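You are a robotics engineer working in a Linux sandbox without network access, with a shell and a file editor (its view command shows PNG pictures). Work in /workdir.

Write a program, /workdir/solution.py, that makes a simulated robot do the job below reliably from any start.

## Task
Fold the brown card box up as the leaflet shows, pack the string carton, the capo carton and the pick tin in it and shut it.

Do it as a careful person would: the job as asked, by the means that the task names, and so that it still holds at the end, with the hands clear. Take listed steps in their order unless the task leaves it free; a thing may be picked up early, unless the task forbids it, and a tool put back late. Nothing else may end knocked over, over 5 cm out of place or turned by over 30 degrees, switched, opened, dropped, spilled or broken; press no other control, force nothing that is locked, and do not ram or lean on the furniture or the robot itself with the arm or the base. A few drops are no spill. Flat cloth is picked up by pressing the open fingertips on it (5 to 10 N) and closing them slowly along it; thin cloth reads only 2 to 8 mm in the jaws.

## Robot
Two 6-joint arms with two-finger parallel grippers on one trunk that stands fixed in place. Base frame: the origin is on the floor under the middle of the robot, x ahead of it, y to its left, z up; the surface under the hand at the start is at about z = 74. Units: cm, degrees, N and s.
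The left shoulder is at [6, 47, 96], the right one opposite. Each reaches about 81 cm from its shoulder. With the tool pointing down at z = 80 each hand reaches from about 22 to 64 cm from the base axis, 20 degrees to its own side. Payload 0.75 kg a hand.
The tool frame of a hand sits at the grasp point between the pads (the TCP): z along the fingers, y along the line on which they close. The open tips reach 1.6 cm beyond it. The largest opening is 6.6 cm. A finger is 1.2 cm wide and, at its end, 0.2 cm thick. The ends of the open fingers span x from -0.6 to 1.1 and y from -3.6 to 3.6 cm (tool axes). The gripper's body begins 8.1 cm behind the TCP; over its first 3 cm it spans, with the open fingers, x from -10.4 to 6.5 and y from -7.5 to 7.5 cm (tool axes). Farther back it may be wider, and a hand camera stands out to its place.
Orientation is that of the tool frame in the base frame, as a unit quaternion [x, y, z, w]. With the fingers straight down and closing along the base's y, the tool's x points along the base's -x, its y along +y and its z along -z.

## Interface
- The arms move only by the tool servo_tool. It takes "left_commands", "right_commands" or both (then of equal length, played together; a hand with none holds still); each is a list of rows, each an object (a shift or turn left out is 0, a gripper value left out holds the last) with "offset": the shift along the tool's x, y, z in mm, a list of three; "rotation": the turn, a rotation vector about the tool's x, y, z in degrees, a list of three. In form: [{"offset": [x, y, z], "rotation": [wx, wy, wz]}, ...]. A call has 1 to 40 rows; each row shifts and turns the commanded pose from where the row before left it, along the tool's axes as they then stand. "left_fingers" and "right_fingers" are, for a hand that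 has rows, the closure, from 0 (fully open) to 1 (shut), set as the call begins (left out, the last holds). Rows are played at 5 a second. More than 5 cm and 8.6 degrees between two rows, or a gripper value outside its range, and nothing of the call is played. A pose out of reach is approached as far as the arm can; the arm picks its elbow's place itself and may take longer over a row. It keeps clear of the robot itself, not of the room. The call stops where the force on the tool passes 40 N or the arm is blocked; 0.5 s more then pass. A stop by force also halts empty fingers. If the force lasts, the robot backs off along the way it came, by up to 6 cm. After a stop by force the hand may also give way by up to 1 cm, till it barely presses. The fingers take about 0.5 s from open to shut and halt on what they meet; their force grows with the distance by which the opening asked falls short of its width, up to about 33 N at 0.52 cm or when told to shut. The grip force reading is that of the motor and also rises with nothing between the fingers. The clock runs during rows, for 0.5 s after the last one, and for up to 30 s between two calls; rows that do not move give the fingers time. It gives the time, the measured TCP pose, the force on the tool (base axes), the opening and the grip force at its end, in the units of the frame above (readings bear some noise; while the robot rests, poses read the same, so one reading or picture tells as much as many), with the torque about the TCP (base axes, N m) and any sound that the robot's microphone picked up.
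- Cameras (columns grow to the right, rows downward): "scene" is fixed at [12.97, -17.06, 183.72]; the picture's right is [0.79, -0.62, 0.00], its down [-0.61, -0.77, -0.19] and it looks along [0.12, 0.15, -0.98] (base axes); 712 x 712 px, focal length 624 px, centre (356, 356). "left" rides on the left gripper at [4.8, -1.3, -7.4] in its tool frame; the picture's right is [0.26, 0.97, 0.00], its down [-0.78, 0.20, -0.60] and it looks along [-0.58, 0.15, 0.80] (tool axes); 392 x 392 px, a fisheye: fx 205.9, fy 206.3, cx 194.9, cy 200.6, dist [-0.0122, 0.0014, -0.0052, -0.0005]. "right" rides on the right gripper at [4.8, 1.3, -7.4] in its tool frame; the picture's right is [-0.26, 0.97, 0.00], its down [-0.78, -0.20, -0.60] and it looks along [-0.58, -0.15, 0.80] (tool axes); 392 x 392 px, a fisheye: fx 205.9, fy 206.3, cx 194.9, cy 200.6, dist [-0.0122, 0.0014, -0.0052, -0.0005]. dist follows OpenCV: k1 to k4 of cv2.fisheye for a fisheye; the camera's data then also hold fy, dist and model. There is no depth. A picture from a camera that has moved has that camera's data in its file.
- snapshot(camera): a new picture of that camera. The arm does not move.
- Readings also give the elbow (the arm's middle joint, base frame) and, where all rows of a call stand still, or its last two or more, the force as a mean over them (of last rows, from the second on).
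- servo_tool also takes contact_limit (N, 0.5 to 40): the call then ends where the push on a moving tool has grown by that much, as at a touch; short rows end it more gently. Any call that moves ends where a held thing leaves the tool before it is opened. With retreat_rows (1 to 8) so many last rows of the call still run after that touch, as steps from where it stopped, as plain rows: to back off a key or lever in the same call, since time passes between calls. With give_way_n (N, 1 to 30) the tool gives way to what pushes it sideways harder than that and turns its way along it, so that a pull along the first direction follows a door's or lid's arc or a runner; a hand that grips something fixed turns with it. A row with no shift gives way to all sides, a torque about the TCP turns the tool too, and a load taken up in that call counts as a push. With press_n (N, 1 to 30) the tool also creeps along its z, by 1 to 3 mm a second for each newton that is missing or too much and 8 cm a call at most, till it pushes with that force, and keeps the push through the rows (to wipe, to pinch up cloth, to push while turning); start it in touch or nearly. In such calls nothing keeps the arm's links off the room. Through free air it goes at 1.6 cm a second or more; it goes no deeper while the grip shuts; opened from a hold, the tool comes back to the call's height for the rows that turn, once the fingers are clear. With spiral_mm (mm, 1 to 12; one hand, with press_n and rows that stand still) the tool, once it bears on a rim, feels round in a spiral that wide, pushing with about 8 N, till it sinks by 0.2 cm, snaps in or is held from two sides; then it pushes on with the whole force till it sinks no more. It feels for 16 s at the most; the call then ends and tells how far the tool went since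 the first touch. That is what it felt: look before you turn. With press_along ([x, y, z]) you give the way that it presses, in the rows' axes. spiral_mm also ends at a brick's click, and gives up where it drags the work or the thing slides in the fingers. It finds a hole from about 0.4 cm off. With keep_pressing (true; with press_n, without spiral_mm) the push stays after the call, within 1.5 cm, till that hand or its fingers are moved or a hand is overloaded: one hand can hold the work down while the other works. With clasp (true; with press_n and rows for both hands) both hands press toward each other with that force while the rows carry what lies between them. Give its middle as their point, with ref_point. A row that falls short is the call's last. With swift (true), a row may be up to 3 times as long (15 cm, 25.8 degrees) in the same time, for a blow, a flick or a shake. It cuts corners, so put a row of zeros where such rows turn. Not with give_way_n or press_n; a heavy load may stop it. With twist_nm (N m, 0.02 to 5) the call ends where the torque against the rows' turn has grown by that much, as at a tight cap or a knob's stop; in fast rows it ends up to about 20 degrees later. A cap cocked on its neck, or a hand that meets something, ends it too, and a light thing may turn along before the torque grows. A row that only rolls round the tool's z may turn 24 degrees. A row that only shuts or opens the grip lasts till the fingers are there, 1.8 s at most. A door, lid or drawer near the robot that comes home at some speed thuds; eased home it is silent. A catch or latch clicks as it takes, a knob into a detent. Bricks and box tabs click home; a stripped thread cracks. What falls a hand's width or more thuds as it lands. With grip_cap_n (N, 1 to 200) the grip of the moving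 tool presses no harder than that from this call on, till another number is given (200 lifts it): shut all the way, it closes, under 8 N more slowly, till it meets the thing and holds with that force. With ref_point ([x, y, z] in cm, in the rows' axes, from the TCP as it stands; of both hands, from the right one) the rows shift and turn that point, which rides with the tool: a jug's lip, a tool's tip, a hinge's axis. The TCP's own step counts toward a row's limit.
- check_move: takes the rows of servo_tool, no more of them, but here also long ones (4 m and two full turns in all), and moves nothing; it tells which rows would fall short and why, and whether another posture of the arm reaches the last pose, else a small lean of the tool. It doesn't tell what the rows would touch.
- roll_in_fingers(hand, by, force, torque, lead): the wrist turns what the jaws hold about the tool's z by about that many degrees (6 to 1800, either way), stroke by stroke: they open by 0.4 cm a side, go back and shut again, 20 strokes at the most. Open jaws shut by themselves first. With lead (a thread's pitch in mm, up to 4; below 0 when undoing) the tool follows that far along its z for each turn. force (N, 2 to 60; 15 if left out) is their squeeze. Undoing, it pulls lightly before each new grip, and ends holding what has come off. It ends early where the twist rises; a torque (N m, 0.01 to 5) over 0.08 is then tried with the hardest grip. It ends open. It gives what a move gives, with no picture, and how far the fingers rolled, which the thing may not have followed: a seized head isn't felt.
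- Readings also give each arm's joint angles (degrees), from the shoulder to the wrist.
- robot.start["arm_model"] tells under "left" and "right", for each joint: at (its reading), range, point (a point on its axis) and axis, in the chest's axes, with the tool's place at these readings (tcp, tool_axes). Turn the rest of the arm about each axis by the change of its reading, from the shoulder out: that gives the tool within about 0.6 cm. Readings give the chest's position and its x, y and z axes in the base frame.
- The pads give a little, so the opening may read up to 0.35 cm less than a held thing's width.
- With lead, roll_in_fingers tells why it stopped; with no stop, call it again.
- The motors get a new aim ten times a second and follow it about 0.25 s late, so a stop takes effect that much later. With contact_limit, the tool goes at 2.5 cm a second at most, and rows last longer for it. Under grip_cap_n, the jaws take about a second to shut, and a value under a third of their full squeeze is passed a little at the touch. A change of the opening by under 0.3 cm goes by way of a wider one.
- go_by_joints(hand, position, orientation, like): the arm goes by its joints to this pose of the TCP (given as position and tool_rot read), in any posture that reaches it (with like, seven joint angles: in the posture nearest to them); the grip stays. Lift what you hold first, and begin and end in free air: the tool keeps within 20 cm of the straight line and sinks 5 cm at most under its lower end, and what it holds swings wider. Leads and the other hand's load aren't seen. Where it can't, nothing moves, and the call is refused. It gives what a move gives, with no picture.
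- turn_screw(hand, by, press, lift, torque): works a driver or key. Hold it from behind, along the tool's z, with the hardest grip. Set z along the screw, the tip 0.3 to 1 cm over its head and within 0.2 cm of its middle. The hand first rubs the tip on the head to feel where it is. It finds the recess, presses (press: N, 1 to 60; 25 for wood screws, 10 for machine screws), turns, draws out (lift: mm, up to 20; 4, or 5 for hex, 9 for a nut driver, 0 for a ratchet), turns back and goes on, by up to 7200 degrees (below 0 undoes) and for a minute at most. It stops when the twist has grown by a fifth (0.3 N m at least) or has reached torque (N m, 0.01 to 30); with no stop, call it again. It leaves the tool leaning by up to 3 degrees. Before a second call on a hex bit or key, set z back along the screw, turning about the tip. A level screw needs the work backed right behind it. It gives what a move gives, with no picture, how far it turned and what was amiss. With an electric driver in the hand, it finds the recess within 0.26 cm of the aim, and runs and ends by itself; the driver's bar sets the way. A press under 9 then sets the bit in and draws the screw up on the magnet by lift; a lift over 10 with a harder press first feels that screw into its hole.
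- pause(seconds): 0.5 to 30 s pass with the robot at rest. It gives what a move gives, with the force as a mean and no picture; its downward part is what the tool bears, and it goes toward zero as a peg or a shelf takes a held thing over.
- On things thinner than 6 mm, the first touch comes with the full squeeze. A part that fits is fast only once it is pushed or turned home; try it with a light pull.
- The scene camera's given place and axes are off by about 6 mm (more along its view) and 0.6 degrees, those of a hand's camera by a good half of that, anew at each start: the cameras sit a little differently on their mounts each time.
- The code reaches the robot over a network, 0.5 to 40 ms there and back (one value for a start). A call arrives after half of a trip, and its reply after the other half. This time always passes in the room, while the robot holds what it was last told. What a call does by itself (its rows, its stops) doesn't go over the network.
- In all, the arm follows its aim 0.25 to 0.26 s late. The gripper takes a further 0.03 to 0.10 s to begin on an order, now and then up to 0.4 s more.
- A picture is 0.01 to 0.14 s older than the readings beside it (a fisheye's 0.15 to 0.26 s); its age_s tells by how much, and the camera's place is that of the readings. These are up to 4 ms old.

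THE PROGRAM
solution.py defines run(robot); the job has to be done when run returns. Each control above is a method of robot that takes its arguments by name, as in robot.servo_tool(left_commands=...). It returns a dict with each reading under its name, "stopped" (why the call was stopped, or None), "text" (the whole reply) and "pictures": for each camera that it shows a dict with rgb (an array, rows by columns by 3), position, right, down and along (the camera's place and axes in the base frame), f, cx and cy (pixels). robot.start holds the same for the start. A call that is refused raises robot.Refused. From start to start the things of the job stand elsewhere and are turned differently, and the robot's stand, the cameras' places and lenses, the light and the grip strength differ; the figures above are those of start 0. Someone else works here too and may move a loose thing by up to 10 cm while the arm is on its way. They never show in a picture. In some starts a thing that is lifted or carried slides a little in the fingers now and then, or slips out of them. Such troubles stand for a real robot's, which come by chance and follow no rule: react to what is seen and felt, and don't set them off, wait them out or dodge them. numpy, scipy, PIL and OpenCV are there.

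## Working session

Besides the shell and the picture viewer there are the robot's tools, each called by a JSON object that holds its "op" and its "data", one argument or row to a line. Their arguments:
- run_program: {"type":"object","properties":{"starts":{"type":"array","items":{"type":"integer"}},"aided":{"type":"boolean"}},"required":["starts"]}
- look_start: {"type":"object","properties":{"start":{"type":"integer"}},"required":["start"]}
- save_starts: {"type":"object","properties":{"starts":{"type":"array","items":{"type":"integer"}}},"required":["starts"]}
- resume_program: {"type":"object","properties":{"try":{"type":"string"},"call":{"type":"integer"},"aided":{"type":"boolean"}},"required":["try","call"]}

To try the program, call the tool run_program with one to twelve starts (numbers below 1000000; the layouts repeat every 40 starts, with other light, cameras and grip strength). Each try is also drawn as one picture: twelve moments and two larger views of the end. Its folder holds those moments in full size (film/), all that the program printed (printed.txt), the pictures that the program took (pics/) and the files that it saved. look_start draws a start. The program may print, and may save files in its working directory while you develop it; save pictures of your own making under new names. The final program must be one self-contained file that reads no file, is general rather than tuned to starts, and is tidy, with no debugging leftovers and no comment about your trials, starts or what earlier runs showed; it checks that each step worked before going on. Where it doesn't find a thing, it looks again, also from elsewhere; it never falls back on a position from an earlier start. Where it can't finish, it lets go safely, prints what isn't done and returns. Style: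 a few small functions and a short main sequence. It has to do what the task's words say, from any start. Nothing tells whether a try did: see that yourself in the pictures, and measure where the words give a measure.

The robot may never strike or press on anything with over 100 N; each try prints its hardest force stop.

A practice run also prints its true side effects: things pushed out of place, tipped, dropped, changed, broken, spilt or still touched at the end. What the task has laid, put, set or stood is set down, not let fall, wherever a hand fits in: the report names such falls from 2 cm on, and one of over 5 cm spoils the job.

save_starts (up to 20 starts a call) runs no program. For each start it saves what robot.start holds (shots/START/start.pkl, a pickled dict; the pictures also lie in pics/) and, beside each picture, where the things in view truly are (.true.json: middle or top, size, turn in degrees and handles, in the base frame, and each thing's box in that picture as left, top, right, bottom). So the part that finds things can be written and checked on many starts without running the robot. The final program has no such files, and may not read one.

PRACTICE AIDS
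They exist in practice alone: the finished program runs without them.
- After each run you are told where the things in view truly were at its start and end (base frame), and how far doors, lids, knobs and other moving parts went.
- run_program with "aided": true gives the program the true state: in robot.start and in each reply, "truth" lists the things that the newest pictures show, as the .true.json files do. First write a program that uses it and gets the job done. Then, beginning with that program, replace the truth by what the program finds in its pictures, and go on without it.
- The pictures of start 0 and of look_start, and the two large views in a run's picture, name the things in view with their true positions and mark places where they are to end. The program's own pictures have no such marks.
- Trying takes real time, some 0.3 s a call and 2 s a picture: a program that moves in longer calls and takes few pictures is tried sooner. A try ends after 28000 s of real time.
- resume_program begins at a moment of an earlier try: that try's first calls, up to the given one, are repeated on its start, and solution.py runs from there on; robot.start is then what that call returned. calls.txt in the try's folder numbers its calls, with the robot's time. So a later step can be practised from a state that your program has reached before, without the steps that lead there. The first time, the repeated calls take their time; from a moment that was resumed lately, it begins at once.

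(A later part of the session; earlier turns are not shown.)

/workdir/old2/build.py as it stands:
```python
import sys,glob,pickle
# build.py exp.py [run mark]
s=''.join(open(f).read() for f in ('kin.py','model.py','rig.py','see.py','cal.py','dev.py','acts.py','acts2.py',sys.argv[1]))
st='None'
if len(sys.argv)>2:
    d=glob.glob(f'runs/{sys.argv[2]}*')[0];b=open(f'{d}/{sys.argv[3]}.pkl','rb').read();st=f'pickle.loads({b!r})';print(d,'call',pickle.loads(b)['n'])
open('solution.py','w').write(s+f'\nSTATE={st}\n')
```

```bash
cd /workdir && sed -n 1,222p src/c_job.py
```

```text
# ---------------------------------------------------------------- keeping track

STATIONS = {"close": (34.7, 3, 174), "middle": (38.7, 1.8, 174), "turned": (38, 0.5, 186)}


class Job(Rig):
    """The rig and what it knows of the things. lead is the arm at the box's front, rear the one at its lid."""

    def __init__(self, robot):
        super().__init__(robot)
        self.box, self.goods = Thing(blank_panels(), CARD, brown), goods()
        self.lead, self.rear = self.arms

    def station(self, name):
        x, y, yaw = STATIONS[name]
        return frame(np.diag([1, SIGN[self.lead.side], 1])) @ frame(rz(yaw), (x, y, TABLE + CARD / 2))

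    def other(self, arm):
        return self.rear if arm is self.lead else self.lead

    def at(self, x, y, z, lean=0, facing=(1, 0), finger=0):
        """A pose in the box's frame; the hand leans toward the lid."""
        return hand(self.box.pose, (x, y, z), facing, (0, lean), (0, finger))

    def withdraw(self, **options):
        away = {arm: arm.home for arm in self.arms if not near(arm.aim, arm.home, 1, 3)}
        if away:
            self.travel(away, pace=4, **options)
        for arm in self.arms:
            if arm.guessed:
                self.swing(arm, arm.home)


def locate_box(box, pictures, hinges):
    """Tries the box's known place, and wherever else in its surroundings a picture seems to show it."""
    pose, angles = box.pose, box.angles
    best = (fit_thing(box, pictures, hinges), box.pose, box.angles)
    for picture in pictures:
        box.pose, box.angles = pose, angles
        search(box, picture, 13, range(-30, 31, 3))
        if not near(box.pose, best[1], 1.2, 4):
            count = fit_thing(box, pictures, hinges)
            if count > 1.2 * best[0]:
                best = (count, box.pose, box.angles)
    count, box.pose, box.angles = best
    return count


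def look(job, arm, states=({},)):
    """Finds the box anew, and takes over the hinge angles, of those offered, that the pictures bear out best."""
    def score(state):
        box.angles = {**seen, **state}
        return support(box, pictures)
    box, pictures = job.box, [job.picture(), job.picture(arm)]
    pose, angles = box.pose, box.angles
    hinges = [name for name, angle in angles.items() if angle or name in states[0]]
    for _ in range(3):
        before = box.pose
        count, seen = locate_box(box, pictures, hinges), box.angles
        if states[0]:
            box.angles = {**seen, **max(states, key=score)}
            count = fit_thing(box, pictures, hinges)
        if not states[0] or near(box.pose, before, 1, 3):
            break
    if count < (80 if near(box.pose, pose, 2, 6) else 180):
        box.pose, box.angles = pose, angles
        raise Snag("the box isn't seen")
    box.angles = {**angles, **{name: box.angles[name] for name in states[0]}}


def confirm(job, arm, states=({},)):
    """Refines the box's place just before a hand touches it."""
    pose = job.box.pose
    look(job, arm, states)
    expect(near(job.box.pose, pose, 1.5, 5), "the box has moved")


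def span(arm, point):
    return np.linalg.norm((point - shoulder(arm.side))[:2])


def strain(arm, point):
    """How far a point lies outside the part of the table on which the arm works well upright."""
    return max(0, 31 - point[0], 25 - span(arm, point), span(arm, point) - 55)


def easiest(arm, poses, rows):
    spots = [(x, y, CARD / 2) for y in rows for x in (3, 0, 6, -3, -6)]
    return min(spots, key=lambda spot: sum(strain(arm, apply(T, spot)) for T in poses))


# ---------------------------------------------------------------- calibrating on the flat blank

VIEWS = [(31, 12, 92, 180, (0, 0)), (36, 24, 86, 110, (0, 0)), (38, 12, 88, 70, (0, 25)), (42, 12, 90, 10, (10, 0)),
         (36, -2, 90, 100, (0, 25)), (36, -4, 90, 250, (0, 10)), (38, 8, 88, 200, (0, -22)), (32, 4, 86, 170, (-15, 15))]


def find_blank(job):
    box = job.box
    for arm in (None, *job.arms):
        box.pose, picture = job.station("middle"), job.picture(arm)
        search(box, picture, 26, range(0, 360, 3))
        if len(fit_camera(box, picture)[0]) > 120:
            box.pose = box.pose @ np.diag([-np.sign(box.pose[0, 0]), 1, 1, 1])
            job.lead, job.rear = job.arms if box.pose[1, 1] < 0 else job.arms[::-1]
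            return
    raise Snag("the flat box isn't seen")


def gather_views(job, arm):
    box, known, views = job.box, job.box.pose, []
    for view in VIEWS:
        job.move({arm: [arm.own(*view)]}, pace=4.5, wait=0.4)
        picture = job.picture(arm)
        search(box, picture, 6, range(-9, 10, 3))
        picture.pose, box.pose = known @ np.linalg.inv(box.pose) @ picture.pose, known
        views.append((arm.joints, picture, fit_camera(box, picture)))
    job.withdraw()
    return [view for view in views if len(view[2][0]) >= 100]


def gather_touches(job, arm):
    touches = []
    for row in (-17, -5, 5) if arm is job.lead else (5, 17, 27):
        spot = easiest(arm, [job.box.pose], [row])
        if strain(arm, apply(job.box.pose, spot)) < 1:
            job.travel({arm: job.at(*spot[:2], 1.5)}, height=4, jaws={arm: 0})
            job.move({arm: [(job.at(*spot[:2], -0.15), -4 * UP)]}, pace=0.5, wait=0.2)
            touches.append(arm.joints)
    job.withdraw()
    return touches


def solve_arms(box, pose, views, touches):
    """Fits each arm's joint offsets, shoulder and camera mount, and the blank's place, to views of it and touches on it."""
    def errors(v):
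        box.pose, out = slid(pose, v), [v[:3]]
        for arm, w in zip(views, v[3:].reshape(-1, 15)):
            arm.offset, arm.shift, arm.mount = w[:6], w[6:9], arm.drawn_mount @ nudge(w[9:])
            for q, picture, edges in views[arm]:
                picture.pose = arm.true_pose(q) @ arm.mount
                out.append(misfit(picture, box, edges) / 4)
            out.append([(apply(arm.true_pose(q), TIP)[2] - TABLE - CARD) / 0.04 for q in touches.get(arm, ())])
            out.append(w / np.repeat([2.5, 2.5, 0.3, 0.5, 0.5], 3))
        return np.concatenate(out)
    errors(least_squares(errors, np.zeros(3 + 15 * len(views)), loss="soft_l1", xtol=1e-4, ftol=1e-5).x)
    for arm in views:
        arm.aim = arm.true_pose(arm.goal)


def aim_scene_camera(job, picture):
    """Turns the scene camera so that it shows the blank where that is known to lie."""
    box, known, picture.pose = job.box, job.box.pose, camera_pose(picture.cam)
    search(box, picture, 6, [0])
    error = np.degrees(np.cross(unit(box.pose[:3, 3] - picture.eye), unit(known[:3, 3] - picture.eye)))
    picture.pose, box.pose = frame(turn(error) @ picture.pose[:3, :3], picture.eye), known
    fit_camera(box, picture, np.repeat([4.0, 1.0], 3))
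    job.scene_pose = picture.pose


def calibrate(job):
    """Learns where the hands and the cameras truly are."""
    for arm in job.arms:
        job.swing(arm, arm.home)
    find_blank(job)
    box, pose, scene = job.box, job.box.pose, job.picture()
    aim_scene_camera(job, scene)
    views = {arm: gather_views(job, arm) for arm in job.arms}
    locate_box(box, [job.picture()], ())
    expect(near(box.pose, pose, 0.3, 1), "the box was moved")
    expect(min(map(len, views.values())) >= 4, "the hands' cameras don't see the box well")
    solve_arms(box, pose, views, {})
    solve_arms(box, pose, views, {arm: gather_touches(job, arm) for arm in job.arms})
    aim_scene_camera(job, scene)


# ---------------------------------------------------------------- moving things about

def drag(job, paths, force):
    """Slides pressed fingertips along their paths, with what lies under them. The one that goes farther presses harder."""
    ways = {arm: apply(path[-1], TIP) - apply(arm.aim, TIP) for arm, path in paths.items()}
    longest = max(map(np.linalg.norm, ways.values()))
    pushes = {arm: force * (0.3 + 0.7 * np.linalg.norm(way) / longest) * (0.45 * unit(way) - UP) for arm, way in ways.items()}
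    job.move({arm: [(T, pushes[arm]) for T in (arm.aim, *path)] for arm, path in paths.items()}, pace=0.7)


def slide_box(job, goal):
    box = job.box
    pins = {arm: job.at(*easiest(arm, (box.pose, goal), rows))
            for arm, rows in ((job.lead, [-4.5]), (job.rear, [26, 22, 17]))}
    job.travel({arm: shifted(T, UP) for arm, T in pins.items()}, jaws=dict.fromkeys(pins, 0))
    confirm(job, job.lead)
    job.press(pins, 6)
    for _ in range(3):
        moves = [slid(box.pose, u / 5 * slide(box.pose, goal)) @ np.linalg.inv(box.pose) for u in range(1, 6)]
        drag(job, {arm: [M @ arm.aim for M in moves] for arm in pins}, 13)
        box.pose = goal
        look(job, job.lead)
        if near(box.pose, goal, 0.5, 1.5) or not near(box.pose, goal, 2, 6):
            break
    job.rise(*pins)


def shift_box(job, station):
    """Slides the box under two fingertips to where both hands reach the next fold."""
    job.withdraw()
    look(job, job.lead)
    for _ in range(4):
        if near(job.box.pose, job.station(station), 1.0, 2.5):
            return job.withdraw()
        slide_box(job, job.station(station))
    raise Snag("the box can't be slid into reach")


LOOKOUTS = [(30, 27, 98), (32, 46, 96), (44, 34, 96), (36, 12, 98)]


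def nearer(job, item):
    return min(job.arms, key=lambda arm: span(arm, item.place))
```

```bash
cd /workdir && sed -n 222,620p src/c_job.py
```

```text
def upstanding(box):
    rim = box.placed(box.part, box.rim)
    return rim[rim[:, 2] > TABLE + 1]


def room(points, obstacles):
    return np.linalg.norm((np.array(points)[:, None] - obstacles)[..., :2], axis=-1).min(1, initial=99)


TRAY, OPEN_LID = (-8, 8), (8, 30.5)


def lies_on(box, stretch, point):
    x, y, _ = apply(np.linalg.inv(box.pose), point)
    return abs(x) < 9.5 and stretch[0] < y < stretch[1]


def sight(job, item):
    """Looks for a thing from one place after another. Of one that has fallen by a wall its colour may be all that shows."""
    for view in LOOKOUTS:
        if not all(near(arm.aim, arm.own(*view), 1, 3) for arm in job.arms):
            job.travel({arm: arm.own(*view) for arm in job.arms}, jaws=dict.fromkeys(job.arms, 2 * JAW))
        pictures = (job.picture(arm) for arm in (None, *job.arms))
        for picture in pictures:
            if item.locate(picture):
                return
            for place in item.patches(picture)[:1]:
                if item.handled and room([place], upstanding(job.box)) < 9:
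                    item.pose = frame(origin=place)
                    return
    raise Snag(f"the {item.name} isn't seen")


def study(job, item):
    """Makes out how a thing lies, from afar and from close above."""
    job.withdraw(jaws=dict.fromkeys(job.arms, 2 * JAW))
    arm = nearer(job, item)
    pictures = [job.picture(), job.picture(arm)]
    lean = np.clip(1.6 * (40 - span(arm, item.place)), -28, 28) * unit((item.place - shoulder(arm.side))[:2])
    job.travel({arm: hand(frame(), item.place + 11 * UP, (-1, 0), lean)}, wait=0.2)
    expect(item.study([*pictures, job.picture(arm)]), f"the {item.name} can't be made out")


def find(job, item):
    """Finds a thing, and lays it flat if a mishap has left it leaning or on edge; gives the arm that is nearer to it."""
    for _ in range(3):
        sight(job, item)
        if item.handled:
            study(job, item)
        if item.flat:
            return nearer(job, item)
        if item.on_edge or not handy(job.box, nearer(job, item), item):
            tug(job, item)
        else:
            set_aside(job, nearer(job, item), item, 9.5)
        item.handled = True
    raise Snag(f"the {item.name} doesn't lie flat")


def roomy_place(job, arm, item):
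    """A near place, this side of all walls, at which the hand can stand upright and the jaws have room."""
    def cost(goal):
        free = room(np.linspace(item.place, goal, 30), others)
        tight, walled = np.maximum(0, 9.5 - free), free.min() < min(1.2, 0.8 * free[0])
        return np.linalg.norm(goal - item.place) + 16 * tight.mean() + 30 * tight[-1] + 1000 * walled
    others = np.array([*upstanding(job.box), *(other.place for other in job.goods if other is not item)])
    widest = max(45, abs(item.place[1]))
    places = grid(np.arange(33, 60), np.arange(-widest, widest + 0.1), TABLE + item.half).reshape(-1, 3)
    return min((p for p in places if 28 < span(arm, p) < 52), key=cost)


def hold_front_wall(job):
    hold(job, job.lead, (0, -8.45, 5.5), -35, 8, (0, -1))


def leave_front_wall(job):
    job.rise(job.lead, by=0.7)
    job.move({job.lead: [job.at(0, -14, 9, -35, (0, -1))]})
    job.withdraw()


def tug(job, item):
    """Draws a thing to a roomy place with shut fingertips, or tips it off its edge. A lid under it is held still."""
    on_lid = lies_on(job.box, OPEN_LID, item.place)
    arm = job.rear if on_lid else nearer(job, item)
    goal = roomy_place(job, arm, item)
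    lean = 28 * unit((goal - item.place)[:2])
    if on_lid:
        hold_front_wall(job)
    job.travel({arm: hand(frame(), item.top + 5 * UP, (-1, 0), lean)}, jaws={arm: 2 * JAW})
    if item.flat:
        item.locate(job.picture(arm), item.place)
    T = hand(frame(), item.top, (-1, 0), lean)
    job.move({arm: [shifted(T, 4 * UP)]}, wait=1, jaws={arm: 0})
    job.move({arm: [shifted(T, 1.2 * UP)]})
    job.settle(arm, 0.25)
    job.press({arm: T}, 5)
    if item.on_edge:
        ways = np.outer([4, -4], item.pose[:3, 2])
        path = [ways[room(item.place + ways, upstanding(job.box)).argmax()]]
    else:
        way = goal + item.half * UP - item.top
        path = [way * [0.5, 0.5, 1], way]
    drag(job, {arm: [shifted(arm.aim, way) for way in path]}, 5)
    job.rise(arm)
    item.pose = frame(item.pose[:3, :3], goal)
    if on_lid:
        leave_front_wall(job)


GRIP_HEIGHT = 0.5


def grasp(arm, item):
    """The grip that keeps the wrist off its stop and, far out, turns the hand's bulky side away from the leaflet."""
    stop, wanted = heading(item.place - shoulder(arm.side)), 180 if item.place[0] < FAR else -45 * SIGN[arm.side]
    yaws = np.arange(0, 360, 30) if item.round else heading(item.pose[:, 0]) + np.array([0, 180])
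    yaw = max(yaws, key=lambda a: cs(a - wanted)[0] - 3 * (cs(a - stop)[0] > 0.97))
    middle = apply(item.pose, (0 if item.flat else 2, 0, 0))
    return hand(frame(), middle + (GRIP_HEIGHT - item.half) * UP, cs(yaw))


def jaws_fit(box, arm, item, half=4.2):
    x, y, _ = np.abs(apply(np.linalg.inv(grasp(arm, item)), upstanding(box))).T
    return not np.any((x < 1.5) & (y < half))


def handy(box, arm, item):
    return 23 < span(arm, item.place) < 57 and item.place[0] > 28 and jaws_fit(box, arm, item, 5.2)


def pick(job, arm, item):
    item.handled = True
    if not handy(job.box, arm, item):
        tug(job, item)
    job.travel({arm: shifted(grasp(arm, item), 8 * UP)}, jaws={arm: 2 * JAW}, wait=0.2)
    expect(not item.flat or item.locate(job.picture(arm), item.place), f"the {item.name} isn't under the hand")
    expect(jaws_fit(job.box, arm, item), f"the {item.name} lies too close to a wall")
    job.travel({arm: shifted(grasp(arm, item), 2.5 * UP)}, height=6)
    job.settle(arm)
    job.move({arm: [grasp(arm, item)]}, pace=1.2)
    expect(near(arm.pose, arm.aim, 0.9, 6), f"the fingers don't get down beside the {item.name}")
    job.grip(arm, 0, 18, wait=1.2)
    expect(held(arm, item), f"the {item.name} isn't in the hand")


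def held(arm, item):
    return abs(arm.width - item.width + 0.25) < 0.5


def put(job, arm, item, T, height):
    job.travel({arm: shifted(T, (height - 1) * UP)}, height=height)
    job.settle(arm, 0.3)
    trim = arm.trim
    job.move({arm: [T]}, pace=1.0, wait=0.4)
    expect(held(arm, item), f"the {item.name} slipped from the hand")
    expect(near(arm.pose, T, 1, 5), f"something is in the way of the {item.name}")
    if arm.pose[2, 3] < T[2, 3] + 0.4:
        job.settle(arm, 0.3)
    job.grip(arm, arm.width + 0.9, wait=0.6)
    arm.trim = trim
    job.rise(arm, by=9)


@contextmanager
def carrying(job, arm, item):
    """Picks a thing up, and puts it back if what follows goes wrong."""
    pick(job, arm, item)
    try:
        yield
    except Snag:
        if held(arm, item):
            put(job, arm, item, grasp(arm, item), 7.5)
        raise


def clearance(job, points):
    """How far these points stay from what the blank and the hand at its front will sweep."""
    start, first, middle = job.box.pose, job.station("close"), job.station("middle")
    poses = [slid(start, u * slide(start, first)) for u in np.linspace(0, 1, 6)] + [middle, job.station("turned")]
    areas = [apply(T, job.box.rim) for T in poses] + [apply(middle, grid([-9, -1], [-37, -20], 0).reshape(-1, 3))]
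    hulls = [cv2.convexHull(np.float32(area[:, :2])) for area in areas]
    return min(-cv2.pointPolygonTest(hull, tuple(point[:2]), True) for hull in hulls for point in points)


def free_place(job, arm, item):
    def cost(T):
        crowd = sum(max(0, 10 - np.linalg.norm(T[:3, 3] - other.place)) for other in job.goods if other is not item)
        tight = max(0, 2.5 - clearance(job, apply(T, item.rim[::4])))
        return gap(T, item.pose)[0] + 20 * (crowd + tight + strain(arm, T[:3, 3]))
    return min((frame(rz(0 if x < FAR else 90), (x, y * SIGN[arm.side], TABLE + item.half))
                for x in range(33, 56, 2) for y in (33, 37, 41, 44) if x < FAR or y > 40), key=cost)


def set_aside(job, arm, item, height):
    with carrying(job, arm, item):
        item.pose = free_place(job, arm, item)
        put(job, arm, item, grasp(arm, item), height)
    item.handled = False


def make_room(job):
    """Sets aside whatever lies where the box will be folded."""
    look(job, job.lead)
    arms = [find(job, item) for item in job.goods]
    for arm, item in zip(arms, job.goods):
        if clearance(job, apply(item.pose, item.rim[::4])) < 1.5:
            job.withdraw()
            set_aside(job, arm, item, 3.5)


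def pack(job, item):
    """Lays a thing in the box. One that has slipped into it is taken up again, if the hand can get at it."""
    def spot(z):
        end = 1 if arm is job.rear else -1
        return job.at(item.spot[0], 0.3 + end * item.spot[1], z, 0, (0, end))
    shift_box(job, "turned")
    box, arm = job.box, find(job, item)
    if not handy(box, arm, item) and lies_on(box, TRAY, item.place):
        return
    with carrying(job, arm, item):
        job.travel({arm: spot(7)}, height=7, wait=0.2)
        look(job, arm)
        put(job, arm, item, spot(CARD / 2 + GRIP_HEIGHT), 7)
    expect(any(lies_on(box, TRAY, place) for place in item.patches(job.picture(arm))), f"the {item.name} isn't in the box")


# ---------------------------------------------------------------- folding

def crease(box, name):
    """A frame on a flat panel's crease, with x pointing out along the panel, and the panel's length."""
    _, point, axis, outline = box.parts[name]
    H = frame(rz(heading(axis) + 90), (*point, 0))
    return box.pose @ H, ((np.array(outline) - point) @ H[:2, 0]).max()


def stance(arm, H, u, h, roll=0, finger=0, tilt=0):
    """The jaws across the crease H, with the point `finger` out from their middle at (u, h), rolled inward."""
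    way = np.sign(H[:2, 1] @ [-1, SIGN[arm.side]])
    return hand(H, (u, 0, h), (0, way), (-roll, way * tilt), (finger, 0))


def hold(job, arm, spot, lean, force=18, facing=(1, 0)):
    """Pins the card down with shut fingertips."""
    T = job.at(*spot, lean, facing)
    job.travel({arm: shifted(T, UP)}, jaws={arm: 0})
    job.settle(arm, 0.25)
    job.press({arm: T}, force)


def pinch_rim(job, arm, name, step):
    """Pinches a flat panel between its rim and a fingertip pressed on the card behind its crease, a step higher."""
    H, length = crease(job.box, name)
    job.travel({arm: stance(arm, H, length / 2, 7)}, jaws={arm: 2 * JAW}, wait=0.2)
    confirm(job, arm)
    (H, length), width = crease(job.box, name), min(length + 1.5, 6.55)
    T = stance(arm, H, length + 0.55 - width, CARD / 2, -np.degrees(step / width), -width / 2)
    job.move({arm: [shifted(T, 0.8 * UP)]}, pace=1.5, jaws={arm: width})
    job.settle(arm)
    job.press({arm: T}, 8)
    job.grip(arm, width - 1, 14)
    arm.stay()
    return width - 1


def prise(job, arm, name):
    """Rolls the pinched panel up about the pressed fingertip, so that it stays lifted enough for a finger."""
    def rolled(*rolls):
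        return [(stance(arm, H, u, h, roll, -half), -19 * UP - 5 * H[:3, 0]) for roll in rolls]
    step = 0.28
    for _ in range(3):
        width = pinch_rim(job, arm, name, step)
        H, half = crease(job.box, name)[0], arm.width / 2
        u, _, h = apply(np.linalg.inv(H) @ arm.pose, TIP) + [-half, 0, 0.08]
        level, lifted = -np.degrees(step / arm.width), False
        if arm.squeeze < 4.5:  # the outer finger has stuck on the table short of the rim: it is to bear less next time
            step -= 0.1
        with suppress(Slip):
            job.move({arm: rolled(level)}, wait=0.2)
            job.move({arm: rolled(level, level, level, 0, 6, 12, 18)}, pace=0.8, jaws={arm: width - 0.5}, grip_cap_n=14)
            job.move({arm: rolled(18, 25, 31, 37)}, pace=0.8, wait=3, jaws={arm: width - 1.2}, grip_cap_n=14)
            lifted = arm.squeeze > 2
            job.move({arm: [(arm.aim, -11 * UP)]})
        job.move({arm: [(arm.aim, -3 * UP)]}, jaws={arm: arm.width + 0.6})
        job.rise(arm, by=4)
        job.box.angles[name] = 18 if lifted else 8
        if lifted:
            return
    raise Snag(f"the {name} can't be lifted")


def push_over(job, arm, name, angle, tilt):
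    """Pushes a lifted panel round its crease with the outer finger and holds it there till the card has set."""
    def at(a, back=0, force=0.028):
        (c, s), r = cs(a), length - 1.1
        if a < 90:
            u, h = (length - 0.25) * c + CARD / 2 * s, max(0.6, length * s - 1.1 - 0.3 * c)
        else:
            u, h = r * c + CARD / 2 * s, r * s - CARD / 2 * c
        return stance(arm, H, u + back, h, 0, JAW, tilt), force * a * H[:3, :3] @ [-s, 0, c]
    (H, length), trim = crease(job.box, name), arm.trim
    job.move({arm: [at(0, 0.8)]}, pace=1.5)
    job.move({arm: [at(a) for a in (0, 15, 25, 35, *range(45, int(angle), 15), angle)]}, pace=0.7, wait=0.4)
    job.settle(arm)
    job.move({arm: [(arm.aim, arm.push)]}, wait=4)
    arm.trim = trim
    job.move({arm: [at(a, 0, 0) for a in range(int(angle), 90, -15)] + [at(90, 2.5, 0)]}, pace=1.5)
    job.rise(arm, by=4)


FOLDS = {  # station, the holding fingertips' spot and lean, the pushing hand's tilt, least and wanted angle
    "far side": ("close", (2, 5.5), 25, 25, 82, 88),
    "near side": ("middle", (-2, 5.5), 25, 25, 82, 88),
    "far wing": ("middle", (2.5, 16), -38, 25, 88, 93),
    "near wing": ("turned", (2.5, 16), -38, 25, 88, 93),
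    "flap": ("turned", (2.5, 16), -38, 0, 55, 66)}
KEEPS = 0.585


def fold_up(job, name):
    """Folds a side, a wing or the flap so far over that it springs back to the wanted angle."""
    station, spot, lean, tilt, least, wanted = FOLDS[name]
    box, arm = job.box, job.lead if "side" in name else job.rear
    shift_box(job, station)
    angle = wanted / KEEPS
    for _ in range(3):
        if box.angles[name] < 13:
            prise(job, arm, name)
        H, length = crease(box, name)
        job.travel({arm: stance(arm, H, length + 0.8, 8, 0, JAW, tilt)}, jaws={arm: 2 * JAW})
        hold(job, job.other(arm), (*spot, CARD / 2), lean)
        confirm(job, arm)
        push_over(job, arm, name, angle, tilt)
        box.angles.update({name: wanted}, **{ear: -17 for ear, part in box.parts.items() if part[0] == name})
        gauge(job, arm, name)
        if box.angles[name] >= least:
            return
        if box.angles[name] > 0.75 * wanted:
            angle = min(168, angle + (wanted - box.angles[name]) / KEEPS)
    raise Snag(f"the {name} doesn't stay up")


def gauge(job, arm, name):
    """Measures a panel's angle from above the panel that it hangs on."""
    job.rise(job.other(arm))
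    row = -4 if arm is job.lead else 26
    job.travel({arm: job.at(0, row, 12, 0, (0, np.sign(row))), job.other(arm): job.other(arm).home}, wait=0.2)
    look(job, arm, [{name: a} for a in range(0, 112, 4)])


def ear_grip(box, name, angle, above=0):
    """The grip on an ear. As it points inward its side is leaned out, which lifts its tip clear of the floor's slots."""
    side, point, _, outline = box.parts[name]
    (s, e), turned, splay = np.sign(outline[0]), max(0, angle), min(0, angle + 20) / 14
    ear = box.frames(**{name: turned, side: 89 - 7 * cs(turned)[1]})[name]
    return hand(ear @ frame(np.array([[0, 0, s], [e, 0, 0], [0, 1, 0]]), (*point, 0)), (4.3, splay, 3.2 + above), (-s, 0), (-8, 0))


def turn_ear(job, arm, name):
    """Grips an ear from above and turns it about its crease."""
    def grips(*angles, above=0):
        return {arm: [ear_grip(box, name, angle, above) for angle in angles]}

    def card_held():
        expect(0.06 < arm.width < 0.6, f"the {name} isn't in the jaws")
    box = job.box
    job.travel({arm: ear_grip(box, name, box.angles[name], 5)}, jaws={arm: 2 * JAW}, wait=0.2)
    confirm(job, arm, [{name: a} for a in range(-50, 76, 5)])
    seen, start = box.angles[name], max(0, box.angles[name])
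    job.move(grips(seen, above=5))
    job.move(grips(seen, start), pace=1.5)
    job.settle(arm)
    job.grip(arm, 0, 20)
    card_held()
    job.move(grips(*np.linspace(start, 152 if "front" in name else 156, 11)), pace=1.5, wait=6)
    card_held()
    job.move(grips(135, 120, 105, 90), pace=1.5)
    job.grip(arm, 2.5, wait=0.4)
    job.rise(arm, by=5)
    box.angles[name] = 88


def fold_ears(job, end):
    """Turns both ears at one end of the box inward."""
    shift_box(job, "middle")
    if end == "front":
        arm, spot, lean = job.lead, (0, 17.5, CARD / 2), 12
    else:
        arm, spot, lean = job.rear, (0, -17, CARD / 2), -12
    hold(job, job.other(arm), spot, lean, 12)
    for name in (f"far {end} ear", f"near {end} ear"):
        if job.box.angles[name] < 80:
            turn_ear(job, arm, name)
    job.rise(job.other(arm))


def astride(job, arm, u, h, lean, finger=0, push=(0, 0)):
```

```bash
cd /workdir && sed -n 620,900p src/c_job.py
```

```text
def astride(job, arm, u, h, lean, finger=0, push=(0, 0)):
    """A pose across the front wall's crease, leaning outward, and the push that goes with it."""
    H, _ = crease(job.box, "front")
    return stance(arm, H, u, h, -lean, finger), H[:3, :3] @ [push[0], 0, push[1]]


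def on_arc(job, arm, radius, angle, lean, finger=0, force=2):
    c, s = cs(angle)
    return astride(job, arm, radius * c, radius * s, lean, finger, (-force * s, force * c))


def scoop_front(job, arm):
    """Lifts the front wall from under its rim, so far that it stays slanting."""
    job.travel({arm: astride(job, arm, 13, 0.5, 45)[0]}, jaws={arm: 0})
    arc = ((10.8, 2), (10.3, 12), (9.7, 28), (9, 45), (8.6, 65), (8.4, 85))
    job.move({arm: [on_arc(job, arm, *point, 45) for point in arc]}, pace=0.8, wait=1)
    job.move({arm: [on_arc(job, arm, *point, 45, force=0) for point in ((8.6, 60), (9, 35), (14, 25), (15, 50))]}, pace=2)


def crease_inner_wall(job, arm):
    """Grips the inner wall and bends its own crease. Else the top strip would take the bend and the tabs hit the floor."""
    def at(front, slope, along=2.4, force=0):
        (c, s), way = cs(front), np.array(cs(slope))
        T, push = astride(job, arm, *(5.97 * np.array([c, s]) + along * way), 90 - slope, 0, (force * s, -force * c))
        return shifted(T, 5 * job.box.pose[:3, 0]), push
    front, slope = job.box.angles["front"], sum(job.box.angles[name] for name in LOCKED)
    job.move({arm: [at(front, slope, 8)]}, jaws={arm: 2 * JAW})
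    job.move({arm: [at(front, slope)]}, pace=1.5)
    job.settle(arm, 0.25)
    job.grip(arm, 0, 28)
    expect(0.04 < arm.width < 0.6, "the inner wall isn't in the jaws")
    job.move({arm: [at(*point, force=3.5) for point in np.linspace((front - 5, slope + 10), (6, 123), 8)]}, pace=1.2, wait=3)
    job.move({arm: [at(20, 105), at(35, 105)]}, pace=1.5)
    job.grip(arm, 3, wait=0.4)
    job.move({arm: [at(35, 105, 7), astride(job, arm, 11, 10, 30)]})
    job.box.angles.update(front=35, top=5, inner=66)


# The hand's lean, the outer fingertip's height and the opening, stage by stage.
ROLL = ((40, 4.2, 4.8), (25, 4, 4.5), (10, 3.3, 4.1), (4, 2.6, 3.6), (0, 1.8, 3.1), (0, 1.5, 2.4), (0, 1.5, 1.6), (0, 1.5, 0))
LOCKED = {"front": 90, "top": 80, "inner": 100}
PLAIN, CREASED = [(0, 0), (0, 18), (0, 30)], [(5, 66), (14, 78), (36, 74)]


def is_creased(box):
    return box.angles["inner"] > 45


def look_at_front(job, bends):
    """Measures how the front wall stands; bends are the angles that its top strip and inner wall may have."""
    slanting = [{"front": a, "top": top, "inner": inner} for a in range(0, 66, 6) for top, inner in bends]
    look(job, job.lead, slanting + ([LOCKED] if is_creased(job.box) else []))


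def roll_over_ears(job, arm):
    """Stands the front wall up with the outer finger, rolls the inner wall down with the other and clamps the two."""
    arc = [on_arc(job, arm, 4.2, a, 60, 2.5) for a in np.linspace(job.box.angles["front"] - 10, 84, 6)]
    job.move({arm: [shifted(arc[0][0], -6 * job.box.pose[:3, 1])]}, jaws={arm: 5})
    job.move({arm: arc}, pace=0.8, wait=0.6)
    for lean, h, width in ROLL:
        with suppress(Slip):
            job.move({arm: [astride(job, arm, 0.35, h, lean, max(width, 0.9) / 2, (-3, -2))]},
                     pace=0.8, jaws={arm: width}, grip_cap_n=20)
    job.grip(arm, 0, 20)
    job.box.angles.update(LOCKED)
    expect(0.7 < arm.width < 2.2, "the front wall isn't in the jaws")


def draw_down(job, arm):
    """Lets the clamping jaws slide down the front wall, which draws the inner wall toward its slots."""
    arm.stay()
    job.move({arm: [(arm.aim, -26 * UP)]}, wait=2, jaws={arm: 0}, grip_cap_n=14)


def press_tabs_home(job, arm):
    """Presses on the inner edge of the clamped wall's top till the tabs are heard."""
    def top(y, z):
        return hand(job.box.pose, (7.3, y, z), (0, 1), (19, 28))
    draw_down(job, job.lead)
    expect(job.lead.width < 1.6, "the inner wall doesn't fold down")
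    job.rise(arm, by=7)
    job.move({arm: [top(0.4, 9), top(-7, 7.2)]}, pace=2)
    for y in (-8.05, -7.8, -8.3):
        confirm(job, arm)
        job.move({arm: [top(y, 6.6)]})
        job.settle(arm)
        draw_down(job, job.lead)
        for force in (3, 12, 19, 25, 29, 29):
            job.move({arm: [(top(y, 5.5), -force * UP)]}, pace=0.4, wait=force / 15)
            if "click" in job.heard or not near(arm.pose, arm.aim, 1.2, 10):
                break
        job.rise(arm, by=1.5)
        if "click" in job.heard:
            break
    job.move({arm: [top(0.4, 10), arm.home]})


def front_locked(job):
    return "click" in job.heard and job.box.angles["front"] > 80


def close_front(job):
    """Raises the front wall and rolls it over till its tabs click into the floor."""
    box, lead = job.box, job.lead
    job.withdraw()
    look_at_front(job, PLAIN + CREASED)
    if front_locked(job):
        return
    shift_box(job, "middle")
    job.heard = ""
    if box.angles["front"] < 8 and box.angles["inner"] < 12:
        prise(job, lead, "inner")
    job.travel({lead: astride(job, lead, 13, 9, 0)[0]}, jaws={lead: 2 * JAW})
    hold(job, job.rear, (0, 4.5, CARD / 2), 34)
    confirm(job, lead)
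    if box.angles["front"] < 22:
        scoop_front(job, lead)
        job.grip(lead, 2 * JAW, wait=0.4)
        look_at_front(job, CREASED if is_creased(box) else PLAIN)
        expect(box.angles["front"] > 22, "the front wall doesn't stay lifted")
    if not is_creased(box):
        crease_inner_wall(job, lead)
    roll_over_ears(job, lead)
    press_tabs_home(job, job.rear)
    job.release(lead)
    job.rise(lead, by=7)
    job.withdraw()
    look_at_front(job, CREASED)
    expect(front_locked(job), "the front wall's tabs aren't locked")


# ---------------------------------------------------------------- the lid

LID_STATES = [{"back": back, "lid": lid, "flap": 64}
              for back in range(0, 60, 5) for lid in range(max(0, back - 27), back + 9, 2)]


def mend_lid(job):
    """Folds the wings and the flap up again where the packing has pushed them down."""
    for name in ("far wing", "near wing", "flap"):
        *_, least, _ = FOLDS[name]
        gauge(job, job.rear, name)
        if job.box.angles[name] < least:
            fold_up(job, name)
    shift_box(job, "turned")


def lid_stands(box):
    return box.angles["back"] + box.angles["lid"] > 55


def lift_by_wing(job, arm):
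    def wing(back, up=0):
        return hand(job.box.frames(back=back, lid=back / 6)["lid"], (9.2, 24, 2.2 + up), (0, 1), (0, 35))
    job.travel({arm: wing(0, 4)}, jaws={arm: 4})
    job.settle(arm)
    job.move({arm: [wing(0)]}, pace=1.5)
    job.grip(arm, 0, 15)
    expect(0.06 < arm.width < 0.6, "the lid's wing isn't in the jaws")
    job.move({arm: [wing(a) for a in range(5, 61, 5)]}, pace=1.5, wait=3)
    job.move({arm: [wing(a) for a in (50, 40, 30, 22)]}, pace=2)
    job.grip(arm, 2.5, wait=0.4)
    job.move({arm: [wing(22, 6), job.at(0, 36, 18, 30)]})


def raise_lid(job):
    """Lifts the lid by a wing and then pushes it over from behind, so that the back wall and the lid stay up."""
    def behind(back, lid, along):
        return job.at(*apply(np.linalg.inv(box.pose) @ box.frames(back=back, lid=lid)["lid"], (0, 13.96 + along, -0.3)), 50)
    box, rear = job.box, job.rear
    job.withdraw()
    look(job, job.lead, LID_STATES)
    hold_front_wall(job)
    confirm(job, rear)
    if box.angles["back"] < 18:
        lift_by_wing(job, rear)
        look(job, rear, LID_STATES)
        expect(box.angles["back"] > 12, "the back wall doesn't stay lifted")
    job.move({rear: [job.at(0, 38, 14, 35), job.at(0, 34, 1.2, 50)]}, jaws={rear: 0})
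    job.move({rear: [behind(*w) for w in ((3, 1, 14.5), (20, 10, 14.5), (35, 22, 14), (50, 35, 11), (62, 48, 8),
                                          (75, 58, 6), (84, 65, 6))]}, pace=1, wait=4)
    job.move({rear: [job.at(0, 15, 9, 50), job.at(0, 24, 12, 50)]}, pace=2)
    leave_front_wall(job)
    box.angles.update(back=50, lid=28)
    look(job, job.lead, LID_STATES)
    expect(lid_stands(box), "the lid doesn't stay up")


def tuck_flap(job):
    """One hand brings the lid down with both fingertips while the other steers the flap in behind the front wall."""
    def over(y, z=7.0, force=0):
        return job.at(0, y, z, 42, finger=-2.8), -force * UP

    def ahead(y, z, force=0):
        return job.at(0, y, z, -55), force * job.box.pose[:3, 1]
    lead, rear = job.lead, job.rear
    job.move({lead: [ahead(-14, 9), ahead(-11, 2.5)], rear: [over(28, 12), over(25, 5.2)]}, jaws={lead: 0, rear: 5.6})
    confirm(job, lead)
    job.move({lead: [ahead(-9, 2.5)]}, pace=1)
    job.move({rear: [over(16, 5.2), over(14), over(7), over(4.5, 7, 1.5)]}, pace=1)
    job.settle(rear)
    job.move({lead: [ahead(-14, 3.5), ahead(-14, 11)]}, wait=0.2)
    job.box.angles.update(back=90, lid=68, flap=58)
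    confirm(job, lead)
    for point in ((-9.7, 10.2), (-8.9, 9.3, 1), (-7.8, 8.65, 2), (-6.7, 8.45, 3)):
        job.move({lead: [ahead(*point)]}, pace=1)
    for z, point in ((6.6, (-6.4, 7.4, 3)), (6.2, (-6.7, 6.4, 3))):
        job.move({rear: [over(4.4, z, 5)], lead: [ahead(*point)]}, pace=0.7)
    job.settle(rear, 0.2)
    job.move({lead: [ahead(-11, 8)]}, pace=1)
    job.move({lead: [ahead(-11, 11), job.at(0, -6, 11, -35)]})
    for z, force in ((7, 1), (6, 2), (5.45, 3), (5.45, 7)):
        job.move({lead: [(job.at(0, -6, z, -35), -force * UP)]}, pace=0.5)
        expect(z > 6.5 or lead.pose[2, 3] < lead.aim[2, 3] + 0.25, "the flap isn't behind the front wall")
    job.move({rear: [over(8, 9)]}, wait=6)


SHUT = {"back": 88, "lid": 92, "flap": 86}


def shut_lid(job):
    """Shuts the lid with its wings and flap inside the walls."""
    job.withdraw()
    look(job, job.lead, LID_STATES)
    if not lid_stands(job.box):
        raise_lid(job)
    tuck_flap(job)
    job.rise(job.lead, by=6)
    job.withdraw(wait=3)
    job.box.angles.update(SHUT)
    look(job, job.lead, [SHUT] + LID_STATES)
    expect(job.box.angles["back"] + job.box.angles["lid"] > 174, "the lid doesn't stay shut")


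# ---------------------------------------------------------------- the whole job

def back_off(job):
    """Opens the jaws and draws both hands out the way their fingers point."""
    for arm in job.arms:
        with suppress(Snag):
            job.release(arm, 2 * JAW if arm.width > 0.1 else 0)
        for _ in range(5):
            if apply(arm.pose, TIP)[2] < TABLE + 9:
                arm.stay()
                with suppress(Snag):
                    job.move({arm: [shifted(arm.aim, 2 * (UP - arm.aim[:3, 2]))]}, pace=1.5)
    for arm in job.arms:
        with suppress(Snag):
            job.travel({arm: arm.home})
        with suppress(job.robot.Refused):
            job.swing(arm, arm.home)


def attempt(job, step, *args):
    for _ in range(8):
        try:
            return step(job, *args)
        except (Snag, job.robot.Refused) as snag:
            trouble = snag
            back_off(job)
    raise Unfinished(trouble)


def plan(job):
    return [(calibrate,), (make_room,),
            (fold_up, "far side"), (fold_up, "near side"), (fold_ears, "front"), (fold_ears, "back"), (close_front,),
            (fold_up, "far wing"), (fold_up, "near wing"), (fold_up, "flap"),
            *((pack, item) for item in job.goods), (mend_lid,), (raise_lid,), (shut_lid,)]


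def run(robot):
    job = Job(robot)
    try:
        for step in plan(job):
            attempt(job, *step)
    except Unfinished as trouble:
        print(f"The box isn't packed and shut: {trouble}.")
```

```bash
cd /workdir && cat src/z_dev.py; cat build.py; cat sub.py
```

```text
# ================= development harness =================
import pickle, sys, time, traceback
np.set_printoptions(precision=2, suppress=True, linewidth=220)
def log(*a, f='log.txt'):
    with open(f, 'a') as h: print(*a, file=h)
def brief(*a): log(*a); log(*a, f='brief.txt')
NAMES = {'right side':'near side','left side':'far side','right front ear':'near front ear','left front ear':'far front ear','right back ear':'near back ear','left back ear':'far back ear','front wall':'front','wall top':'top','inner wall':'inner','back wall':'back','lid':'lid','lid flap':'flap','right lid wing':'near wing','left lid wing':'far wing'}
def abbr(k): return ''.join(w[0] for w in k.split()) if ' ' in k else k
class Spy:
    def __init__(s, robot):
        s.robot, s.n, s.Refused, s.start, s.ang, s.things, s.last, s.box, s.t = robot, 0, robot.Refused, robot.start, {}, {}, {}, None, 0
        s.note(robot.start)
    def note(s, r):
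        s.r = r; s.t = r.get('t', s.t)
        for t in r.get('truth', []):
            s.things[t['name']] = t
            if t['name'] == 'brown card box': s.box = (*t['centre'][:2], t['yaw'] % 360, t['tilt'])
        for t in r.get('truth', []):
            k = NAMES.get(t['name'][15:])
            if k and s.box:
                if not 90 < s.box[2] < 270: k = k.replace('near', 'X').replace('far', 'near').replace('X', 'far')
                s.ang[k] = t['now']
    def __getattr__(s, name):
        def call(**k):
            s.n += 1
            try: r = getattr(s.robot, name)(**k)
            except s.Refused as e: brief('  ! refused', s.n, name, str(e)[:200]); raise
            s.note(r)
            for l in r['text'].split('\n'):
                if any(w in l for w in ('stopped', 'reach', 'sound', 'hear', 'click', 'clear', 'left the')): brief('  !', s.n, l[:200])
            return r
        return call
    def news(s):
        d = {abbr(k): round(v) for k, v in s.ang.items() if abs(v - s.last.get(k, 0)) > 1}
        s.last.update({k: v for k, v in s.ang.items() if abbr(k) in d})
        o = ' '.join(f'{k}={v}' for k, v in d.items())
        if s.box and s.box != s.last.get('box'): o += ' box(%.1f,%.1f,%.0f,%.0f)' % s.box; s.last['box'] = s.box
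        for k in ('string carton', 'capo carton', 'pick tin', 'leaflet'):
            t = s.things.get(k)
            if t and np.linalg.norm(np.array(t['centre']) - s.last.get(k, 0)) > (0.09 if k == 'leaflet' else 0.3):
                s.last[k] = np.array(t['centre']); o += f" {k[:4]}{s.last[k]}y{t['yaw']:.0f}" + (f"t{t['tilt']:.0f}" if t.get('tilt') else '')
        return o
def caller():
    fs = [f for f in traceback.extract_stack()[:-2] if f.name not in ('play', 'move', 'travel', 'grip', '<lambda>', 'logged_look', 'confirm')]
    return f'{fs[-1].name}:{fs[-1].lineno}'
_play = Rig.play
def play(job, rows, **o):
    try: _play(job, rows, **o)
    finally:
        S = job.robot; B = job.box.pose; out = f'{S.n} {caller()} '
        for a in rows:
            T = np.linalg.inv(B) @ a.pose
            tips = [apply(T, TIP + [0, e * a.width / 2, 0]) for e in ((1, -1) if a.width > 1 else (0,))]
            out += f"{a.side[0].upper()}{''.join(map(str, tips))} e{B[:3,:3].T @ (a.pose - a.aim)[:3,3]} F{(B[:3,:3].T @ S.r[a.side + '_wrist_force']).round().astype(int)} w{a.width:.2f}/{a.squeeze:.0f} "
        log(out.replace('  ', ' ').replace('[ ', '[').replace(' ]', ']'), S.news())
Rig.play = play
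_picture = Rig.picture
def picture(job, arm=None):
    p = _picture(job, arm)
    if not hasattr(p, 'n'): p.n = job.robot.n; p.name = arm.side if arm else 'scene'; POSES[p.n] = (p.name, p.pose, job.box.pose, dict(job.box.angles), dict(job.robot.ang)); pickle.dump(POSES, open('poses.pkl', 'wb'))
    return p
POSES = {}
Rig.picture = picture
_look, _locate_box, _locate = look, locate_box, Item.locate
def locate_box(box, pictures, hinges):
    box.count = _locate_box(box, pictures, hinges); return box.count
def logged_look(job, arm, states=({},)):
    before = job.box.pose; t0 = time.process_time()
    try: _look(job, arm, states)
    finally:
        S, B = job.robot, job.box.pose
        err = np.array([B[0,3]-S.box[0], B[1,3]-S.box[1], (heading(B[:,1])-90-S.box[2]+180)%360-180]) if S.box else ''
        (brief if states[0] else log)(f'{S.n} LOOK {caller()} n={job.box.count} moved{slide(before, B)} err{err}', *(f'{abbr(k)} {job.box.angles[k]:.1f}/{S.ang.get(k, -1):.1f}' for k in states[0]), f'cpu{time.process_time()-t0:.1f}', S.news())
look = logged_look
def locate(item, picture, *e):
    ok = _locate(item, picture, *e); t = SPY[0].things.get(item.name)
    log(f'{picture.n} locate {item.name} {picture.name} {ok}', *((item.place, round(heading(item.pose[:,0])), 'err', item.place[:2] - t['centre'][:2] if t else '', round((heading(item.pose[:,0]) - t['yaw'] + 90) % 180 - 90) if t else '') if ok else ()))
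    return ok
Item.locate = locate
_back_off = back_off
def back_off(job):
    e = sys.exc_info(); brief('  SNAG', job.robot.n, repr(e[1])[:150], [f'{f.name}:{f.lineno}' for f in traceback.extract_tb(e[2])[1:4]])
    job.snags += 1
    if job.snags > MAX_SNAGS: raise Unfinished('dev: too many snags')
    _back_off(job)
SPY = []
def run(robot):
    if STATE: robot.start['pictures'] = {k: dict(position=[0,0,0], right=[1,0,0], down=[0,1,0], along=[0,0,1]) for k in (*SIGN, 'scene')}
    S = Spy(robot); SPY.append(S); job = Job(S); job.snags = 0; first = 0
    if STATE:
        for a, d in zip(job.arms, STATE['arms']): a.__dict__.update(d); a.read(robot.start)
        job.box.pose, job.box.angles, job.scene_pose, first, S.n, S.box = STATE['pose'], STATE['angles'], STATE['scene'], STATE['next'], STATE['n'], S.box or STATE['box']
        S.ang = {**STATE['ang'], **S.ang}
        for it, p in zip(job.goods, STATE['goods']): it.pose = p
        job.lead, job.rear = job.arms if STATE['lead'] == 'left' else job.arms[::-1]
        if FIRST is not None: first = FIRST; job.box.angles.update({k: v for k, v in S.ang.items() if abs(v - job.box.angles[k]) > 8})
    t0 = time.time()
    try:
        for i, step in list(enumerate(plan(job)))[first:LAST + 1]:
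            log(f'--- {i}', step[0].__name__, *[getattr(a, 'name', a) for a in step[1:]])
            attempt(job, *step)
            pickle.dump(dict(arms=[a.__dict__ for a in job.arms], pose=job.box.pose, angles=job.box.angles, scene=job.scene_pose, next=i + 1, n=S.n, ang=S.ang, box=S.box, goods=[it.pose for it in job.goods], lead=job.lead.side), open(f'mark{i}.pkl', 'wb'))
            brief(f'DONE {i}', step[0].__name__, *[getattr(a, 'name', a) for a in step[1:]], f'call {S.n} t{S.t:.0f} real{time.time()-t0:.0f}')
            if i == 0: brief(*(f'{a.offset} {a.shift}' for a in job.arms))
    except Unfinished as e:
        brief('UNFINISHED', e)
    S.snapshot(camera='scene')
    brief('END', ' '.join(f'{abbr(k)}={v:.0f}' for k, v in S.ang.items() if abs(v) > 0.5))
_study = Item.study
def logged_study(item, pictures):
    ok = _study(item, pictures); t = SPY[0].things.get(item.name)
    brief(f'{SPY[0].n} STUDY {item.name} {ok} {support(item, pictures):.0f} tilt {np.degrees(np.arccos(item.pose[2,2])):.0f}', *((t.get('tilt'), item.place - t['centre'], round((heading(item.pose[:,0]) - t['yaw'] + 90) % 180 - 90)) if t else ()), 'at', apply(np.linalg.inv(JOBS[0].box.pose), item.place))
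    return ok
Item.study = logged_study
JOBS = []
_init = Job.__init__
def init(job, robot): _init(job, robot); JOBS.append(job)
Job.__init__ = init
# build.py final | build.py dev [last=N] [snags=N] [from=RUN:MARK] [x=extra.py]
import sys,glob,pickle
o=dict(a.split('=') for a in sys.argv[2:])
s=''.join(open('src/'+f).read() for f in ('a_kin.py','b_see.py','c_job.py'))
if sys.argv[1]=='dev':
    s+=open('src/z_dev.py').read();st='None'
    if 'from' in o:
        r,m=o['from'].split(':');d=glob.glob(f'runs/{r}*')[0];b=open(f'{d}/mark{m}.pkl','rb').read();st=f'pickle.loads({b!r})';print(d,'call',pickle.loads(b)['n'])
    s+=f"\nSTATE={st}\nLAST={o.get('last',99)}\nFIRST={o.get('first')}\nMAX_SNAGS={o.get('snags',6)}\n"
    if 'x' in o: s+=open(o['x']).read()
open('solution.py','w').write(s);compile(s,'solution.py','exec')
def sub(f,a,b,n=1):
    s=open(f).read(); assert s.count(a)==n,(a,s.count(a)); open(f,'w').write(s.replace(a,b))
A='src/a_kin.py';B='src/b_see.py';C='src/c_job.py';Z='src/z_dev.py'
```

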